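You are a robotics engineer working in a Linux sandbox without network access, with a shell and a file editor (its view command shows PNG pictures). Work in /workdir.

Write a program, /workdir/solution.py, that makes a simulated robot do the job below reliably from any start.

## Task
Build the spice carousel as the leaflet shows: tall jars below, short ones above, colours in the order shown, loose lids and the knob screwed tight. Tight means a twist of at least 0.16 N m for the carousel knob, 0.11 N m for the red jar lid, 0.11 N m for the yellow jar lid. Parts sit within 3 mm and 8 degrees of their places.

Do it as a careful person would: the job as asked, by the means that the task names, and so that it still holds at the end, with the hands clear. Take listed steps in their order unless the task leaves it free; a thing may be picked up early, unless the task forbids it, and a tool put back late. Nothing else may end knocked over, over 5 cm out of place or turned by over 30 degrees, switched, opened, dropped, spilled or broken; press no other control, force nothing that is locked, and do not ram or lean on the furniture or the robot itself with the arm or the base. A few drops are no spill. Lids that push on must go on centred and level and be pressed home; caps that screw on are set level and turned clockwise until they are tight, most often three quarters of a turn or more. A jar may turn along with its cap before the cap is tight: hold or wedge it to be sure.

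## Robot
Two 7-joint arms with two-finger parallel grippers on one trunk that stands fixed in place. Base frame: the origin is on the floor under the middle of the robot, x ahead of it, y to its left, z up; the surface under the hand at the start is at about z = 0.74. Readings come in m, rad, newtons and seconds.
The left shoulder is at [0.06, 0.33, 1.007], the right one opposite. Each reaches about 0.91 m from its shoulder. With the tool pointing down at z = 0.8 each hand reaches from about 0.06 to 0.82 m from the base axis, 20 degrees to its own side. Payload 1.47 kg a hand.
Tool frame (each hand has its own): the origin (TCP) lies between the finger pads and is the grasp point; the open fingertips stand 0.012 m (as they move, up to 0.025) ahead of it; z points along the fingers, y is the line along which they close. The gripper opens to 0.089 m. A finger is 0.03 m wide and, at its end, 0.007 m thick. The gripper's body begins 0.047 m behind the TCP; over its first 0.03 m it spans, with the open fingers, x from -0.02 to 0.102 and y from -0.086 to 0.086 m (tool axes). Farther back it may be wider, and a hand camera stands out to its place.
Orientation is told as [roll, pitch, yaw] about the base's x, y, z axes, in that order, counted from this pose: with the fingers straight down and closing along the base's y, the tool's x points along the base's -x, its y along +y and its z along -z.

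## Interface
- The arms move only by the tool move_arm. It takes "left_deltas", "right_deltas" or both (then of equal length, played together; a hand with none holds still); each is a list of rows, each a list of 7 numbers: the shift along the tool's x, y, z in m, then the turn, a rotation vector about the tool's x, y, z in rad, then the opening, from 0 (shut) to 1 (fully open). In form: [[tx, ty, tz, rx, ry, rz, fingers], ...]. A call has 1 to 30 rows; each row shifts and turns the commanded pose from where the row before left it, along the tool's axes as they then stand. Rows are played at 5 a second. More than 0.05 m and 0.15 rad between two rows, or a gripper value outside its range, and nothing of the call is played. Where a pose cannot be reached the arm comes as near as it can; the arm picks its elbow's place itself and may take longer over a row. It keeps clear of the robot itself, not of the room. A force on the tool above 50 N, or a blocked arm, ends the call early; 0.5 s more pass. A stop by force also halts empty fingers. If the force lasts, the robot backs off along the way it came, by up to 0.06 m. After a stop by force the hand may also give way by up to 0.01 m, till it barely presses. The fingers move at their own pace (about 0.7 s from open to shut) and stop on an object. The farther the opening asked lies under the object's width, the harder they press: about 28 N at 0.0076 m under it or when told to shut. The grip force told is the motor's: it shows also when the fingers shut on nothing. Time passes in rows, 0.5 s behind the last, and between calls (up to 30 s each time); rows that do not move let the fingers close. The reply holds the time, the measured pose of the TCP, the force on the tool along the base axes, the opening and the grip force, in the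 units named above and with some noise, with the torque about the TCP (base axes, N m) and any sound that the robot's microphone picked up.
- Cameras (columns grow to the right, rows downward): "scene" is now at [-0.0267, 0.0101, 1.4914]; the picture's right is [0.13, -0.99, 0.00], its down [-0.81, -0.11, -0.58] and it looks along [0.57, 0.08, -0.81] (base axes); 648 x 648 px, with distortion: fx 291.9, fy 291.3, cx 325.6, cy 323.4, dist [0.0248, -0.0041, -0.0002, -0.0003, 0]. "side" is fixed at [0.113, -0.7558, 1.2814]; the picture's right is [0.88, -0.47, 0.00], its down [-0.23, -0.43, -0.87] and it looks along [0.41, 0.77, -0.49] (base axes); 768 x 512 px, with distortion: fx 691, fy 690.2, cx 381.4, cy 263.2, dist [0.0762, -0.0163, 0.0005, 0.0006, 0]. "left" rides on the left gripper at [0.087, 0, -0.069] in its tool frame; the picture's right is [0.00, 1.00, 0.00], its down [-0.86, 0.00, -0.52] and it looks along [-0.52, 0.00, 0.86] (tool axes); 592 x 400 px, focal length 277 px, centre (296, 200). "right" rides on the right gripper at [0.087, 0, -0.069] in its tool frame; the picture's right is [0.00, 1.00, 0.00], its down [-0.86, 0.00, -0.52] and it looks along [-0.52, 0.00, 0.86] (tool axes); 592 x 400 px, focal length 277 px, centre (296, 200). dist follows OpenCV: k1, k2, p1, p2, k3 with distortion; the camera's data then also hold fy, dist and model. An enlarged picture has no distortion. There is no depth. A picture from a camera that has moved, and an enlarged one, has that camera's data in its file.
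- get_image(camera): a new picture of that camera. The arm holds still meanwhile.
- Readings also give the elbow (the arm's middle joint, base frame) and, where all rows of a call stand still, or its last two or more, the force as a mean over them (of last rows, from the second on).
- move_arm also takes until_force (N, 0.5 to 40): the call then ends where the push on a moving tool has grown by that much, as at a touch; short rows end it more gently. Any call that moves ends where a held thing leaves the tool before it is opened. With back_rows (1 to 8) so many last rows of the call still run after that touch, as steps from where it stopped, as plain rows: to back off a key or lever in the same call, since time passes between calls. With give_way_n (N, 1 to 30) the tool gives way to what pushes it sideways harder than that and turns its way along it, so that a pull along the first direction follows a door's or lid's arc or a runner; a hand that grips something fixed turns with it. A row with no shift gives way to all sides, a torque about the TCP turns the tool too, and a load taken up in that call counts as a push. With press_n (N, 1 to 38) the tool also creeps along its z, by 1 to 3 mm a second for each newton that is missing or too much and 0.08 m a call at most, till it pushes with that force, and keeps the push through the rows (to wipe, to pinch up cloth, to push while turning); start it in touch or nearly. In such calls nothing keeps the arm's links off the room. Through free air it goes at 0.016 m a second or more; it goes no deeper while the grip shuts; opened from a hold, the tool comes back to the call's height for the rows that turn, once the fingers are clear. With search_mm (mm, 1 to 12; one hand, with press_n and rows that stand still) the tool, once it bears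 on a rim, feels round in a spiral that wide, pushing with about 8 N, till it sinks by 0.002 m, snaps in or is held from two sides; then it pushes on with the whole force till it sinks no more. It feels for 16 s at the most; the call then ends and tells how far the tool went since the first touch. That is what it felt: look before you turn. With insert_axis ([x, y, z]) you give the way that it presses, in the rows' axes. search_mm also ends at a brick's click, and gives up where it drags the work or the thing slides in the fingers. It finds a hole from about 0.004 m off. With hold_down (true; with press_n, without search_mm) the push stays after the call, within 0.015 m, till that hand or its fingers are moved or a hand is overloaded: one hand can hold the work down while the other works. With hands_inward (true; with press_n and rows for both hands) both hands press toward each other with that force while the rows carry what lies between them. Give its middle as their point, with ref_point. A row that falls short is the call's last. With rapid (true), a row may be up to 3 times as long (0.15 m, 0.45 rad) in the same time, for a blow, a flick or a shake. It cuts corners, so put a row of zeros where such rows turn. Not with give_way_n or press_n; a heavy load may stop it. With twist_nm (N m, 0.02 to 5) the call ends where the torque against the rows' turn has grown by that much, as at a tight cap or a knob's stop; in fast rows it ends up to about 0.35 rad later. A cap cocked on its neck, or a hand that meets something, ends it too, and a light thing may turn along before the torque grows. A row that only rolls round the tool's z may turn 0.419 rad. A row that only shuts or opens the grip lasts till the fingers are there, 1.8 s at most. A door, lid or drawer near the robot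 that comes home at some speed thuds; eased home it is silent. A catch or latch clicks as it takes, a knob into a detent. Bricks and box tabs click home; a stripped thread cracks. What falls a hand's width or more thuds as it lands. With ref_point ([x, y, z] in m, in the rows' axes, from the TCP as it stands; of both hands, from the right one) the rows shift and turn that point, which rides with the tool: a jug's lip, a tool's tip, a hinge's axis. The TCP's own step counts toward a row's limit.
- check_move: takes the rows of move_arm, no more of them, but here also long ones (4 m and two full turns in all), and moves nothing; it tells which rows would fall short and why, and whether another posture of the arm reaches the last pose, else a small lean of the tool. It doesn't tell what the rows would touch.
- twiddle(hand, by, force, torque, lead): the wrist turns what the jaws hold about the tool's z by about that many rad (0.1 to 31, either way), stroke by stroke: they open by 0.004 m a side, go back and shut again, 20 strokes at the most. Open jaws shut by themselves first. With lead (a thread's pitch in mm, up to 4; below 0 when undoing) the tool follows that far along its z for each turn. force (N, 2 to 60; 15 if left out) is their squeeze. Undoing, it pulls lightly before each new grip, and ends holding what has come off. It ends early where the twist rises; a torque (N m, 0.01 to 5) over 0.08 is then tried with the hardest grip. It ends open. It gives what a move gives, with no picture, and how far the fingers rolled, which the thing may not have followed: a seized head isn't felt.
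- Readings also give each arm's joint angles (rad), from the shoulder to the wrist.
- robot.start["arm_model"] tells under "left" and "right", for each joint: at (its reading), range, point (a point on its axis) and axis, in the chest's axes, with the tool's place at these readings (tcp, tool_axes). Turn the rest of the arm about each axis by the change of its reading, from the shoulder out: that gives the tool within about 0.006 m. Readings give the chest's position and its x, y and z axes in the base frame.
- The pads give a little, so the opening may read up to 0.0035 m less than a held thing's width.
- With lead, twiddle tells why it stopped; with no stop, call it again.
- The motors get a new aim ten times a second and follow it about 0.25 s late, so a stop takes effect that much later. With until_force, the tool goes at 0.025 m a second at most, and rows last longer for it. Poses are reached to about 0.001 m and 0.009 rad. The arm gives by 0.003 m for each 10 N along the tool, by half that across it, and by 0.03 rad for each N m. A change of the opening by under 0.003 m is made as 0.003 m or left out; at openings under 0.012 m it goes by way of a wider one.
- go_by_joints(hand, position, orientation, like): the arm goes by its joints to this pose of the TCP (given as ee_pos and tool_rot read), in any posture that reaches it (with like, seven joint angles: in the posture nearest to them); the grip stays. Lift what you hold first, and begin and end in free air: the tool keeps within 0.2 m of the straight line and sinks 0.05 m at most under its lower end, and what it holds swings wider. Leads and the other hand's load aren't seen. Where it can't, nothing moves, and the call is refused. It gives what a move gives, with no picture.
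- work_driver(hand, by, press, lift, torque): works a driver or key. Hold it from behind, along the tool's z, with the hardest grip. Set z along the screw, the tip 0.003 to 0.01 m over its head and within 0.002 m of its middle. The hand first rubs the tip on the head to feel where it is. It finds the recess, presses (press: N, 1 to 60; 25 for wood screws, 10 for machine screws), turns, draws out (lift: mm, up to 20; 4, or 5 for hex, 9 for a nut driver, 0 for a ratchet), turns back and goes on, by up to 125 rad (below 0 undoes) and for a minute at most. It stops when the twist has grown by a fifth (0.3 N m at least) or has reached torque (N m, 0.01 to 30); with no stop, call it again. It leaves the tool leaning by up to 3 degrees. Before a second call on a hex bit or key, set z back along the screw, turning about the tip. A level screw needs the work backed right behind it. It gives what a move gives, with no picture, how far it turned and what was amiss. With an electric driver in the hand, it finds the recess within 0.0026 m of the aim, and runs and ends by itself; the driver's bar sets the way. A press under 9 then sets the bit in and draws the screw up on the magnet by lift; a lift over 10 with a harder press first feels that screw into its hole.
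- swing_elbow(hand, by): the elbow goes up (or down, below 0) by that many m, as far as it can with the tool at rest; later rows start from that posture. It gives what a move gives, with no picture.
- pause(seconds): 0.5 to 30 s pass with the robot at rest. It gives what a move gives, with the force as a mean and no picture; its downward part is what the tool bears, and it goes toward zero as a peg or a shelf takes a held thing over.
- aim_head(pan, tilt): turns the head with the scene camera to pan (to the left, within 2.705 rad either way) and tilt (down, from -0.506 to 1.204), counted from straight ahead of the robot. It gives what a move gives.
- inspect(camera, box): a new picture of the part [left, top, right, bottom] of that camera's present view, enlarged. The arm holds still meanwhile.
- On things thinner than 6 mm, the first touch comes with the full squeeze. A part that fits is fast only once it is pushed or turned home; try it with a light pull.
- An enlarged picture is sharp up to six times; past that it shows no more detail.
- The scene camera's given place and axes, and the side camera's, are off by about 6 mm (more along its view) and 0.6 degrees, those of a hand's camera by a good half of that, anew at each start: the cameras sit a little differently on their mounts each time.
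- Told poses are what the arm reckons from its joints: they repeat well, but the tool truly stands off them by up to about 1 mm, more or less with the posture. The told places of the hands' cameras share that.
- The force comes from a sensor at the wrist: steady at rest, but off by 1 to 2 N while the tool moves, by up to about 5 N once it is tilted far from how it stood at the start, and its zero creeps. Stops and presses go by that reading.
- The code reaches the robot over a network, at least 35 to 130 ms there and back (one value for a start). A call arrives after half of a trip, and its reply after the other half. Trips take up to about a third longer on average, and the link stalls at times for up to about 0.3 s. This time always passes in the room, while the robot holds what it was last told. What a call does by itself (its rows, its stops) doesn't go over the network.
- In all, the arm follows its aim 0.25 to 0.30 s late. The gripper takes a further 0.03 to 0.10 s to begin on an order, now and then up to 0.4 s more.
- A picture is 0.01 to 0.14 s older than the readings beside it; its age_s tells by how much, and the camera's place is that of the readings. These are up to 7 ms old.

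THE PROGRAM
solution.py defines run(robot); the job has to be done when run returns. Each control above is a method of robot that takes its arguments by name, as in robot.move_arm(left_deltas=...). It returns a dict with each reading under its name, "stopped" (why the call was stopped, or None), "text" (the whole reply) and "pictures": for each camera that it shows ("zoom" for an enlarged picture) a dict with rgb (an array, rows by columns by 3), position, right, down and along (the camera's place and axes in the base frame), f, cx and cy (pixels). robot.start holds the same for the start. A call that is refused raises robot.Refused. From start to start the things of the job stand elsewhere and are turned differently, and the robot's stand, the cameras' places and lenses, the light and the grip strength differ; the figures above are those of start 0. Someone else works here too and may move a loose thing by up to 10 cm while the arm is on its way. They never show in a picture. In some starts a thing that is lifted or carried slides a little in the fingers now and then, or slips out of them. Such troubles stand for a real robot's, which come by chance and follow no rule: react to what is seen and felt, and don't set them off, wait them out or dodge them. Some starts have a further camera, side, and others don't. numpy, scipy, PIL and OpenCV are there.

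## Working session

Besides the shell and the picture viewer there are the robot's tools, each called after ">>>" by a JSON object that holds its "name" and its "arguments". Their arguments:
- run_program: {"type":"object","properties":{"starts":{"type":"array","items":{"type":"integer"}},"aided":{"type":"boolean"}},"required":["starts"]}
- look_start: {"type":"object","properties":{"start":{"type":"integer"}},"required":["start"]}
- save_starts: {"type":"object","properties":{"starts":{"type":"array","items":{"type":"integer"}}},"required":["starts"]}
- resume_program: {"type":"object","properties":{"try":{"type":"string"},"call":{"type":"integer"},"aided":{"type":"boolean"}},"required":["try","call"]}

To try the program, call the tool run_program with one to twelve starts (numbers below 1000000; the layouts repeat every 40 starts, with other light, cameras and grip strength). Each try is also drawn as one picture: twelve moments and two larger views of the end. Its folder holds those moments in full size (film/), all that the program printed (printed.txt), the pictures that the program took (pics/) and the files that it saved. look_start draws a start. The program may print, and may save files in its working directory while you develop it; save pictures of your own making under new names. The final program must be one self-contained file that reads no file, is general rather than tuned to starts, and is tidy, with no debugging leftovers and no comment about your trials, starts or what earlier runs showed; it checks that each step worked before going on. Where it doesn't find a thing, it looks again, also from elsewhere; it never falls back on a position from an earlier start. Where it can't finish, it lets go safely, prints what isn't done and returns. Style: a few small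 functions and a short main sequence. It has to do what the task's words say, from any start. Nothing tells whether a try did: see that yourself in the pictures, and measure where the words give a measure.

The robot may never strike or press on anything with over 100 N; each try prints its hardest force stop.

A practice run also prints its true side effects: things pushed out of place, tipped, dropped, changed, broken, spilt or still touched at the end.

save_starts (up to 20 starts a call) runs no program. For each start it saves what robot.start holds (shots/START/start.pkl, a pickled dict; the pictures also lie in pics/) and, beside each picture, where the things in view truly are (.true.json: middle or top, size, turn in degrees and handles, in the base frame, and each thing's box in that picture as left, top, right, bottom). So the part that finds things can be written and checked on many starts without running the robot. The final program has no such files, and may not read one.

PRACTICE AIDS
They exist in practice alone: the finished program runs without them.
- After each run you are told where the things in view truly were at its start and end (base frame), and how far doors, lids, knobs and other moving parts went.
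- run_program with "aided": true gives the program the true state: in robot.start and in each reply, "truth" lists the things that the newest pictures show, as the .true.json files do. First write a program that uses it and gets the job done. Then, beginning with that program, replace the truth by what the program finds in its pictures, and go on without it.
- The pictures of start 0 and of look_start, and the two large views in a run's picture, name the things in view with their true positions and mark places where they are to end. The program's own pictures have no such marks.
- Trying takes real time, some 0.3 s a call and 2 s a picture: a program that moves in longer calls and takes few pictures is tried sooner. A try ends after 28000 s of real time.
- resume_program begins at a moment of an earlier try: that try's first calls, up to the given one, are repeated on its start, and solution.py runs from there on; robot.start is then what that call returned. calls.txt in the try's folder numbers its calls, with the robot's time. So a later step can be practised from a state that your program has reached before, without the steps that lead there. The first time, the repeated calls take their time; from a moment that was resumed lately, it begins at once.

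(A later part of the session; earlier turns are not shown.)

```bash
cd /workdir; wc -l dev/*.py; ls runs | tail -12; ls runs/036_start2 runs/036_start2/pics
```

```text
    46 dev/ba.py
   124 dev/base.py
    27 dev/e1.py
    12 dev/e10.py
    20 dev/e2.py
    16 dev/e3.py
    39 dev/e4.py
    26 dev/e5.py
    10 dev/e6.py
    15 dev/e7.py
    33 dev/e8.py
    19 dev/e9.py
     9 dev/ed.py
    51 dev/ef.py
     7 dev/f1.py
    18 dev/f2.py
    11 dev/f3.py
    23 dev/hm.py
    11 dev/j.py
    23 dev/k.py
     6 dev/k2.py
    34 dev/lib.py
     5 dev/mont.py
    32 dev/off.py
   475 dev/p1.py
   391 dev/p2.py
   375 dev/p3.py
   355 dev/p4.py
     2 dev/resume_tail.py
    18 dev/s1.py
    15 dev/t.py
    16 dev/t2.py
     6 dev/t3.py
    68 dev/tail.py
     7 dev/v.py
     6 dev/x.py
     9 dev/x1.py
  2360 total
032_start0
033_start0
034_start1
034_start14
034_start27
035_start1
035_start14
035_start2
035_start24
035_start27
035_start3
036_start2
runs/036_start2:
calls.txt
film
film.png
joints.txt
pics
pics.pkl
printed.txt
solution.py

runs/036_start2/pics:
487_left.json
487_left.png
491_left.json
491_left.png
493_left.json
493_left.png
495_left.json
495_left.png
497_left.json
497_left.png
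```

```bash
cd /workdir; cat dev/p1.py
```

```text
"""Builds the spice carousel. Lengths are in metres, angles in radians, places in the base frame."""
from collections import Counter, namedtuple
from itertools import islice, product

import cv2
import numpy as np
from scipy.spatial.distance import cdist
from scipy.spatial.transform import Rotation

UP = np.array([0.0, 0.0, 1.0])
MAT = 0.746
CELL = 0.0025
TABLE = (0.30, 1.00, -0.62, 0.74)
POCKET_CIRCLE = 0.058
COLOURS = ("red", "yellow", "green", "blue", "black", "white")      # anticlockwise from above
HUES = {"red": 0.0, "wood": 0.8, "yellow": 1.55, "green": 2.4, "blue": -2.05}


def rot(vector):
    return Rotation.from_rotvec(vector).as_matrix()


def unit(v):
    return v / np.maximum(np.linalg.norm(v, axis=-1, keepdims=True), 1e-12)


def wrap(angle, period=2 * np.pi):
    return (angle + period / 2) % period - period / 2


def level(angle):
    """The level unit vector of an azimuth."""
    return np.stack([np.cos(angle), np.sin(angle), np.zeros_like(angle)], -1)


def bearing(v):
    return np.arctan2(v[1], v[0])


def swing_from(a, b):
    """The shortest turn that takes direction a to direction b, as a rotation vector."""
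    axis = np.cross(a, b)
    return unit(axis) * np.arctan2(np.linalg.norm(axis), a @ b)


# ---------------------------------------------------------------- models of the parts and the hand

class Shape:
    """A turned part, in mm as (radius, height): its profile, the circles on it that show, and its coloured ones."""

    def __init__(self, profile, rims, paint, pockets=()):
        self.r, self.z = np.array(profile, float).T / 1000
        self.height = self.z[-1]
        rims = [(0, *c) for c in rims] + [(POCKET_CIRCLE * level(k * np.pi / 3), *c) for c in pockets for k in range(6)]
        self.rims, self.tangents = np.hstack([self.circle(c, r / 1000, z / 1000) for c, r, z in rims])
        self.paint = np.vstack([self.circle(0, r / 1000, z / 1000)[0] for r, z in paint])
        self.walls = np.array([(np.interp(z, self.z[i:i + 2], self.r[i:i + 2]), z, dr / dz)
                               for i, (dr, dz) in enumerate(zip(np.diff(self.r), np.diff(self.z))) if abs(dr) < 2 * dz
                               for z in np.arange(self.z[i] + 0.0015, self.z[i + 1] - 0.001, 0.003)])
        steps = np.r_[0, np.cumsum(np.hypot(np.diff(self.r), np.diff(self.z)))]
        along = np.unique(np.r_[steps, np.arange(0, steps[-1], 0.009)])
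        skin = [*zip(np.interp(along, steps, self.r), np.interp(along, steps, self.z)), (self.r[-1] / 2, self.height)]
        self.skin = np.vstack([self.circle(0, r, z)[0][::2] for r, z in skin] + [self.rims[::3]])

    @staticmethod
    def circle(centre, r, z):
        a = np.linspace(0, 2 * np.pi, 12 + int(r * 900), endpoint=False)
        return np.array([centre + r * level(a) + z * UP, level(a + np.pi / 2)])

    def outline(self, eye):
        """Points and tangents of the rims, and of the silhouette as seen from eye."""
        r, z, slope = self.walls.T
        cosine = (r + slope * (eye[2] - z)) / max(np.hypot(*eye[:2]), 1e-6)
        r, z, slope, cosine = (np.tile(v[abs(cosine) < 1], 2)[:, None] for v in (r, z, slope, cosine))
        out = level(bearing(eye) + np.arccos(cosine[:, 0]) * np.repeat([1, -1], len(r) // 2))
        return np.vstack([self.rims, r * out + z * UP]), np.vstack([self.tangents, unit(slope * out + UP)])


def jar_shape(height, label, lidded):
    rims = [(21, z) for z in (0.5, *label)]
    band = [(21.2, z) for z in np.linspace(label[0] + 2, label[1] - 2, 4)]
    if lidded:
        return Shape([(21, 0), (21, height - 12), (21.5, height - 12), (21.5, height + 2)],
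                     rims + [(21.5, height - 11.5), (21.5, height + 1.6)], band + [(12, height + 2.2), (21.7, height - 5)])
    return Shape([(21, 0), (21, height - 14), (18, height - 12), (18, height)],
                 rims + [(21, height - 14), (18, height - 12), (18, height), (15.8, height)], band)


SHAPES = {
    "foot": Shape([(75, 0), (75, 12), (20, 18), (4, 18), (4, 169), (3.1, 171)], [(75, 0), (75, 12), (3.5, 171)], [(50, 16)]),
    "tray": Shape([(85, 0), (85, 5), (12.5, 5), (12.5, 30)], [(85, 0), (85, 5), (12.5, 30), (4.2, 30)], [(25, 5.2)],
                  pockets=[(22.3, 14), (25.5, 14)]),
    "ring": Shape([(20, 0), (20, 8)], [(20, 8), (20, 0), (4.2, 7.5)], [(10, 8.2), (15, 8.2)]),
    "sleeve": Shape([(11.2, 0), (11.2, 70)], [(11.2, 70), (11.2, 0), (4.3, 69), (4.3, 1)], [(11.4, 35), (8, 70.2)]),
    "knob": Shape([(12, 0), (12, 15), (8.5, 36), (16.5, 41), (16.5, 54), (11, 60)],
                  [(12, 0), (16.5, 41), (16.5, 54), (11, 60)], [(12.2, 8), (16.7, 47), (6, 60.2)]),
    "lid": Shape([(21.5, 0), (21.5, 14)], [(21.5, 0), (21.5, 13.6)], [(8, 14.2), (15, 14.2), (21.7, 7)]),
    "tall": jar_shape(82, (16.5, 52.5), True), "open tall": jar_shape(82, (16.5, 52.5), False),
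    "short": jar_shape(52, (11, 34), True), "open short": jar_shape(52, (11, 34), False),
}


class Thing:
    """A part with its pose: p is the middle of its underside, the third column of R its axis."""

    def __init__(self, kind, colour=None, p=None, R=np.eye(3)):
        self.kind, self.colour, self.p, self.R = kind, colour, p, R
        self.riders = []

    def __str__(self):
        return f"{self.colour} {self.kind}" + " jar" * self.is_jar

    @property
    def is_jar(self):
        return self.kind.endswith(("tall", "short"))

    @property
    def shape(self):
        return SHAPES[self.kind]

    def at(self, height):
        return self.p + height * self.R[:, 2]

    @property
    def middle(self):
        return self.at(self.shape.height / 2)

    @property
    def skin(self):
        return self.p + self.shape.skin @ self.R.T

    @property
    def tilt(self):
        return np.arccos(np.clip(self.R[2, 2], -1, 1))

    def moved(self, p, R=np.eye(3)):
        return Thing(self.kind, self.colour, np.array(p, float), R)

    def place(self, p, R):
        """Gives the part a new pose; what rides on it goes along."""
        for rider in self.riders:
            rider.place(p + R @ self.R.T @ (rider.p - self.p), R @ self.R.T @ rider.R)
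        self.p, self.R = p, R

    def holds(self, points, margin=0.0):
        """Which points lie in the part, grown by margin."""
        q, s = (points - self.p) @ self.R, self.shape
        return np.hypot(q[..., 0], q[..., 1]) < np.interp(q[..., 2], s.z, s.r, -1, -1) + margin

    def in_sight(self, points, eye, others=()):
        """Which of these points on the part are not hidden from eye by the part itself or by others."""
        rays = points[:, None] + unit(eye - points)[:, None] * np.r_[0.001, 0.003:0.15:0.005][:, None]
        hidden = self.holds(rays, -0.0003).any(1)
        for other in others:
            gap = np.linalg.norm(rays[:, ::4] - other.middle, axis=2).min(initial=1)
            if other is not self and gap < other.shape.r.max() + other.shape.height / 2 + 0.01:
                hidden |= other.holds(rays[:, 1:], 0.0015).any(1)
        return ~hidden

    def outline(self, eye, others=()):
        points, tangents = self.shape.outline((eye - self.p) @ self.R)
        points, tangents = self.p + points @ self.R.T, tangents @ self.R.T
        seen = self.in_sight(points, eye, others)
        pieces = [(points[seen], tangents[seen])] + [jar.outline(eye, others) for jar in self.riders]
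        return tuple(np.vstack(piece) for piece in zip(*pieces))


def tip_reach(gap):
    """How far the fingertips stand ahead of the TCP at this opening."""
    return np.sqrt(0.0547 ** 2 - (gap / 2 - 0.0094) ** 2) - 0.030


def hand_boxes(gap):
    """The +y half of the hand as boxes (x0, x1, y0, y1, z0, z1) in the tool frame, fingers first."""
    h, t = gap / 2, tip_reach(gap)
    return np.array([
        [-0.015, 0.015, h, h + 0.007, t - 0.038, t], [-0.009, 0.009, h, h + 0.013, t - 0.038, t - 0.008],
        [-0.014, 0.014, h - 0.002, h + 0.019, -0.047, t - 0.038], [-0.007, 0.007, h, h + 0.033, -0.047, -0.028],
        [-0.007, 0.007, 0, 0.055 + 0.35 * gap, -0.07, -0.038], [-0.025, 0.029, 0, 0.051, -0.085, -0.047],
        [-0.037, 0.037, 0, 0.052, -0.22, -0.085], [-0.056, 0, 0, 0.017, -0.119, -0.082],
        [0.075, 0.112, 0, 0.013, -0.096, -0.062], [0.035, 0.08, 0, 0.007, -0.125, -0.086],
        [-0.06, 0.06, 0, 0.06, -0.3, -0.2]])


def box_corners(boxes):
    """The corners of the boxes and of their mirror images."""
    corners = np.stack([boxes[:, [i, j, k]] for i in (0, 1) for j in (2, 3) for k in (4, 5)], 1)
    return np.vstack([corners, corners * [1, -1, 1]])


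# ---------------------------------------------------------------- seeing

CAMERA_AT = np.array([0.0867, 0.0, -0.0688])
CAMERA_AXES = rot([0, -0.5435, 0]) @ rot([0, 0, np.pi / 2])


class Camera:
    """What is learnt about a hand camera: the error of its mount and the colour in which it shows the mat."""

    def __init__(self):
        self.mount = np.zeros(6)
        self.mat = np.ones(3)


class View:
    """One picture of a hand camera."""

    def __init__(self, picture, camera, tool_p, tool_R, gap):
        self.camera, self.tool_p, self.tool_R, self.gap = camera, tool_p, tool_R, gap
        self.f, self.centre = picture["f"], np.array([picture["cx"], picture["cy"]]) - 0.5
        self.image = cv2.GaussianBlur(np.float32(picture["rgb"]), (0, 0), 0.7) + 5
        self.update()

    def update(self):
        """Places the camera by what is known of its mount, and masks the fingers."""
        self.p = self.tool_p + self.tool_R @ (CAMERA_AT + CAMERA_AXES @ self.camera.mount[:3])
        self.R = self.tool_R @ CAMERA_AXES @ rot(self.camera.mount[3:])
        self.clear = np.pad(np.ones(np.array(self.image.shape[:2]) - 6, np.float32), 3)
        for corners in box_corners(hand_boxes(self.gap)[:6] + [-0.001, 0.001] * 3):
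            pixels = self.project(self.tool_p + corners @ self.tool_R.T)
            cv2.fillConvexPoly(self.clear, cv2.convexHull(np.int32(pixels)), 0)

    def project(self, points):
        q = (points - self.p) @ self.R
        return self.centre + self.f * q[..., :2] / np.maximum(q[..., 2:], 0.005)

    def sample(self, image, pixels):
        return cv2.remap(image, np.float32(pixels), None, cv2.INTER_LINEAR)

    def shows(self, points):
        return self.sample(self.clear, self.project(points)[None])[0] > 0.99 if len(points) else np.zeros(0, bool)

    def flat(self, image, corner, size, z):
        """The image as laid on the level plane z: a grid of size (nx, ny) that starts at corner."""
        K = np.array([[self.f, 0, self.centre[0]], [0, self.f, self.centre[1]], [0, 0, 1]])
        H = K @ self.R.T @ np.column_stack([[0, CELL, 0], [CELL, 0, 0], np.r_[corner, z] - self.p])
        return cv2.warpPerspective(image, H, size[::-1], flags=cv2.INTER_LINEAR | cv2.WARP_INVERSE_MAP)

    def edges(self, thing, others, span):
        """Looks up to span across the thing's outline for edges: points, normals, edge pixels, weights."""
        points, tangents = thing.outline(self.p, others)
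        shown = self.shows(points)
        if shown.sum() < 8:
            return None
        points, u = points[shown], self.project(points[shown])
        normals = unit(self.project(points + 1e-4 * tangents[shown]) - u)[:, ::-1] * [1, -1]
        span = max(span * self.f / np.linalg.norm(thing.middle - self.p), 1.5)
        offsets = np.arange(-np.ceil(span) - 1, np.ceil(span) + 1.1, 0.5)
        lines = u[:, None] + offsets[:, None] * normals[:, None]
        along = normals[:, None, ::-1] * [1, -1]
        colours = sum(self.sample(self.image, lines + k * along) for k in (-1, 0, 1)) / 3
        slope = np.linalg.norm(colours[:, 2:] - colours[:, :-2], axis=2)
        a, b, c, offsets = slope[:, :-2], slope[:, 1:-1], slope[:, 2:], offsets[2:-2]
        peaks = np.where((b >= a) & (b > c) & (self.sample(self.clear, lines[:, 2:-2]) > 0.99), b, 0)
        best = np.arange(len(u)), np.argmax(np.sqrt(peaks) * np.exp(-0.7 * (offsets / span) ** 2), 1)
        shift = offsets[best[1]] + 0.25 * (a - c)[best] / np.minimum((a - 2 * b + c)[best], -1e-6)
        contrast = peaks[best] / (colours[:, 2:-2][best].mean(1) + 15)
        return points, normals, u + np.clip(shift, -span, span)[:, None] * normals, np.minimum(contrast / 0.12, 1) ** 2


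STANDING = np.array([0.02, 0.02, 1e-5, 1e-5, 1e-5, 1e-5])          # how freely a fit may shift and turn a part
FREE = np.array([0.01, 0.01, 0.01, 0.2, 0.2, 1e-5])
MOUNT = np.array([0.004, 0.004, 0.004, 0.01, 0.01, 0.01])


def fit(things, views, freedom, others=(), spans=(0.005, 0.003, 0.0015, 0.001), cameras=()):
    """Moves the things, and the mounts of the cameras given, till their outlines lie on the views' edges.

    Returns for each thing the share of its visible outline that is borne out."""
    sigma = np.concatenate([freedom + (t.kind == "tray") * np.r_[0, 0, 0, 0, 0, 0.3] for t in things]
                           + [MOUNT] * len(cameras))
    total = np.concatenate([np.zeros(6 * len(things))] + [c.mount for c in cameras])
    for span in spans:
        found = [(i, v, (e[0] - t.p) @ t.R, *e[1:]) for i, t in enumerate(things) for v in views
                 if (e := v.edges(t, others, span))]
        for _ in range(3):
            A, b = np.diag(sigma ** -2.0), -total / sigma ** 2
            hits, counts = np.zeros(len(things)), np.full(len(things), 10.0)
            for i, view, local, normals, pixels, weights in found:
                t, R = things[i], view.R
                q = (t.p + local @ t.R.T - view.p) @ R
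                error = ((view.centre + view.f * q[:, :2] / q[:, 2:] - pixels) * normals).sum(1)
                g = view.f / q[:, 2:] * np.c_[normals, -(normals * q[:, :2]).sum(1) / q[:, 2]]
                J, index = np.c_[g @ R.T, np.cross(local, g @ R.T @ t.R)], np.arange(6) + 6 * i
                if view.camera in cameras:
                    J = np.c_[J, -g, np.cross(g, q)]
                    index = np.r_[index, np.arange(6) + 6 * (len(things) + cameras.index(view.camera))]
                pixel = q[:, 2] / view.f
                w = weights / (1 + (error / np.maximum(span / 3 / pixel, 0.4)) ** 2)
                A[np.ix_(index, index)] += J.T @ (J * w[:, None])
                b[index] -= J.T @ (w * error)
                hits[i] += np.sqrt(weights) @ (abs(error) < np.maximum(0.0007 / pixel, 0.8))
                counts[i] += len(error)
            step = np.linalg.solve(A, b)
            total += step
            for t, d in zip(things, step.reshape(-1, 6)):
                t.place(t.p + d[:3], t.R @ rot(d[3:]))
            for camera, mount in zip(cameras, total.reshape(-1, 6)[len(things):]):
                camera.mount = mount.copy()
            for view in views if cameras else ():
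                view.update()
    return hits / counts


def tint_of(thing, views, others=()):
    """The thing's coloured faces against the mat, in logarithms: red over green, green over blue, brightness."""
    paint, samples = thing.shape.paint, [np.zeros((1, 3))]
    normals = np.where(paint[:, 2:] > thing.shape.height, UP, unit(paint * [1, 1, 0])) @ thing.R.T
    points = thing.p + paint @ thing.R.T
    for view in views:
        seen = points[view.shows(points) & ((unit(view.p - points) * normals).sum(1) > 0.4)]
        seen = seen[thing.in_sight(seen, view.p, others)]
        if len(seen):
            samples.append(np.log(view.sample(view.image, view.project(seen)[None])[0] / view.camera.mat))
    return np.median(np.vstack(samples) @ [[1, 0, 1 / 3], [-1, 1, 1 / 3], [0, -1, 1 / 3]], 0)


def colour_of(thing, views, others=()):
    x, y, brightness = tint_of(thing, views, others)
    if x == y == brightness == 0:
        return None
    if np.hypot(x, y) < 0.2:
        return "white" if brightness > -0.3 else "black"
    return min(HUES, key=lambda name: abs(wrap(HUES[name] - np.arctan2(y, x))))


class EdgeStack:
    """The edges on which the views agree, in level slices over a part of the table."""

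    STEP = 0.004

    def __init__(self, views):
        self.views, self.corner, self.slices = views, np.array(TABLE[::2]), {}
        self.size = tuple(int(n) for n in (np.array(TABLE[1::2]) - self.corner) / CELL)

    def slice(self, k):
        """Strength and doubled direction of the edges at height k * STEP, as complex numbers."""
        if k not in self.slices:
            total, seen = np.zeros((*self.size, 2), np.float32), np.zeros(self.size, np.float32)
            for view in self.views:
                image, clear = (view.flat(i, self.corner, self.size, k * self.STEP) for i in (view.image, view.clear))
                gx, gy = (cv2.Sobel(cv2.log(image + 15), -1, *d, scale=0.125) for d in ((0, 1), (1, 0)))
                xx, yy, xy = (cv2.transform(v, np.ones((1, 3))) for v in (gx * gx, gy * gy, gx * gy))
                clear = cv2.erode(clear, None)
                total += np.dstack([xx - yy, 2 * xy]) * (clear / (xx + yy + 0.05 ** 2))[..., None]
                seen += clear
            total = cv2.GaussianBlur(total / (seen[..., None] + 0.5), (0, 0), 0.6)
            self.slices[k] = np.pad(total, ((48, 48), (48, 48), (0, 0)))
        return self.slices[k]

    def match(self, thing):
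        """How well the thing, as it is turned and as high as it is, fits with its middle over each cell."""
        points, tangents = thing.outline(thing.middle + 0.4 * UP)
        cells = np.rint((points - thing.middle)[:, :2] / CELL).astype(int) + 48
        sides = 2 * (abs(tangents @ thing.R[:, 2]) > 0.7) + ((points - thing.middle) @ thing.R[:, 1] > 0)
        total = np.zeros((4, *self.size, 2), np.float32)
        for (i, j), z, (x, y, _), side in zip(cells, points[:, 2], tangents, sides):
            part = self.slice(round(z / self.STEP))[i:i + self.size[0], j:j + self.size[1]]
            total[side] += cv2.multiply(part, (y * y - x * x, -2 * x * y, 0, 0))
        return np.mean([np.sqrt(np.maximum(total[k, ..., 0] + total[k, ..., 1], 0) / np.sum(sides == k)) for k in set(sides)], 0) ** 2

    def guesses(self, poses, count):
        """The best places for a thing that may be posed in any of these ways, best first."""
        scores = np.array([self.match(t) for t in poses])
        best = scores.max(0)
        cells = np.argwhere(best >= cv2.dilate(best, np.ones((7, 7))))
        for i, j in cells[np.argsort(-best[tuple(cells.T)])[:count]]:
            t = poses[scores[:, i, j].argmax()]
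            t = t.moved(t.p + np.r_[self.corner + CELL * np.array([i, j]) - t.middle[:2], 0], t.R)
            t.score = best[i, j]  #D
            yield t


def resting(thing, tilt, yaw, ground=MAT):
    """The thing, tilted towards yaw, with its lowest point on the ground."""
    R = rot(yaw * UP) @ rot([0, tilt, 0])
    return thing.moved((ground - (thing.shape.skin @ R[2]).min()) * UP, R)


def postures(kind, toppled):
    if toppled:
        return [resting(Thing(kind), tilt, yaw, MAT - 0.002) for yaw in np.arange(24) * np.pi / 12
                for tilt in ((1.47,) if kind == "knob" else (1.57, 1.0, 0.3))]
    return [resting(Thing(kind), 0, yaw) for yaw in np.arange(8 if kind == "tray" else 1) * np.pi / 24]


def overlap(a, b):
    return any(t.holds(o.middle + 0.8 * (o.skin - o.middle)).any() for t, o in ((a, b), (b, a)))


def settle(thing, views, others, spans=(0.007, 0.004, 0.002, 0.001)):
    """Fits a loose thing, standing on the mat unless it plainly doesn't. Returns how well it is borne out."""
    free = thing.moved(thing.p, thing.R)
    share = fit([free], views, FREE, others, spans)[0]
    if free.tilt < 0.3:
        thing.p, thing.R = np.r_[free.at(free.shape.height)[:2], MAT], rot(bearing(free.R[:, 0]) * UP)
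        standing = fit([thing], views, STANDING, others, spans[-3:])[0]
        if standing > share - 0.06 or free.tilt < 0.05 and abs(free.p[2] - MAT) < 0.004:
            return standing
    thing.p, thing.R = free.p, free.R
    return share


def variants(guess):
    """Other poses whose outline could be mistaken for this one's."""
    if guess.tilt < 0.5:
        top = guess.at(guess.shape.height)
        for other in (resting(guess, 0.22, k * np.pi / 3, MAT - 0.006) for k in range(6) if guess.is_jar):
            yield other.moved(other.p + (top - other.at(other.shape.height)) * [1, 1, 0], other.R)
        return
    yaw = bearing(guess.R[:, 2])
    for turn, tilt, shift in product((0, np.pi), {guess.tilt, 1.0}, (-0.008, 0.008)):
        other = resting(guess, tilt, yaw + turn, MAT - 0.004)
        yield other.moved(other.p + (guess.middle - other.middle) * [1, 1, 0] + shift * level(yaw), other.R)


def locate(guess, views, others, good):
    """The best fit near a guess, with its share. A share under good has similar poses tried too."""
    first = guess.moved(guess.p, guess.R)
    fits = [(settle(first, views, others), first)]
    if fits[0][0] < good or first.tilt > 0.05:
        fits += [(settle(v, views, others), v) for v in variants(guess if guess.tilt > 0.5 else first)]
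    return max(fits, key=lambda f: f[0] + 0.04 * (f[1].tilt < 0.01))


def search(wanted, views, known, typical, leaflet=None):
    """Gives the wanted things their places, standing or toppled. Returns those that weren't found."""
    stack, wanted, known = EdgeStack(views), list(wanted), list(known)

    def taken(guess):
        behind = leaflet is not None and guess.middle[0] > leaflet[0, 0] and guess.middle[1] < leaflet[:, 1].max()
        return behind or any(overlap(guess, t) for t in known)

    for kinds, ways in ((set(SHAPES) - {"knob"}, [False]), (SHAPES, [False, True])):
        found = []
        for kind, toppled in product({t.kind for t in wanted} & set(kinds), ways):
            colours = [t.colour for t in wanted if t.kind == kind]
            guesses = (g for g in stack.guesses(postures(kind, toppled), 300)
                       if not taken(g) and colour_of(g, views, known) in colours)
            for guess in islice(guesses, len(colours) + 1 + 4 * toppled):
                found.append(locate(guess, views, known, 0.9 * typical))
        for share, guess in sorted(found, key=lambda f: -f[0]):
            colour = colour_of(guess, views, known)
            match = [t for t in wanted if (t.kind, t.colour) == (guess.kind, colour)]
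            if match and share > typical * (0.72 if len(ways) == 1 else 0.62) and not taken(guess):
                match[0].p, match[0].R = guess.p, guess.R
                match[0].share = share  #D
                wanted.remove(match[0])
                known.append(match[0])
    return wanted


def calibrate(views, cameras):
    """Learns the cameras' mounts and the mat's colour from the plainest things in view."""
    for spans in ((0.012, 0.008, 0.005, 0.003), (0.006, 0.004, 0.002, 0.001)):
        stack = EdgeStack(views)
        things = [t for kind, count in (("foot", 1), ("tray", 2), ("tall", 3), ("short", 4), ("ring", 1))
                  for t in stack.guesses(postures(kind, False), count)]
        shares = fit(things, views, STANDING, things, spans, cameras)
    grid = np.mgrid[-0.2:0.1:0.01, -0.3:0.35:0.01, 0:1].reshape(3, -1).T + things[0].p
    for camera in cameras:
        camera.mat = np.median(np.vstack([v.sample(v.image, v.project(grid)[None])[0][v.shows(grid)]
                                          for v in views if v.camera is camera]), 0)
    return np.median(shares)


def leaflet_points(views, foot):
    """The face of the leaflet, whose lower edge is the strongest straight one behind the foot and to its right."""
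    stack = EdgeStack(views)
    i, j = ((foot.p[:2] + [0.1, -0.36] - stack.corner) / CELL).astype(int) + 48
    edge = stack.slice(round(MAT / stack.STEP))[i:i + 24, j:j + 130, 0].mean(1)
    y, z = np.mgrid[-0.48:0.04:0.015, 0:0.28:0.015].reshape(2, -1)
    return foot.p + np.c_[0.095 + CELL * np.argmax(edge > 0.6 * edge.max()) + 0.2 * z, y, z]
```

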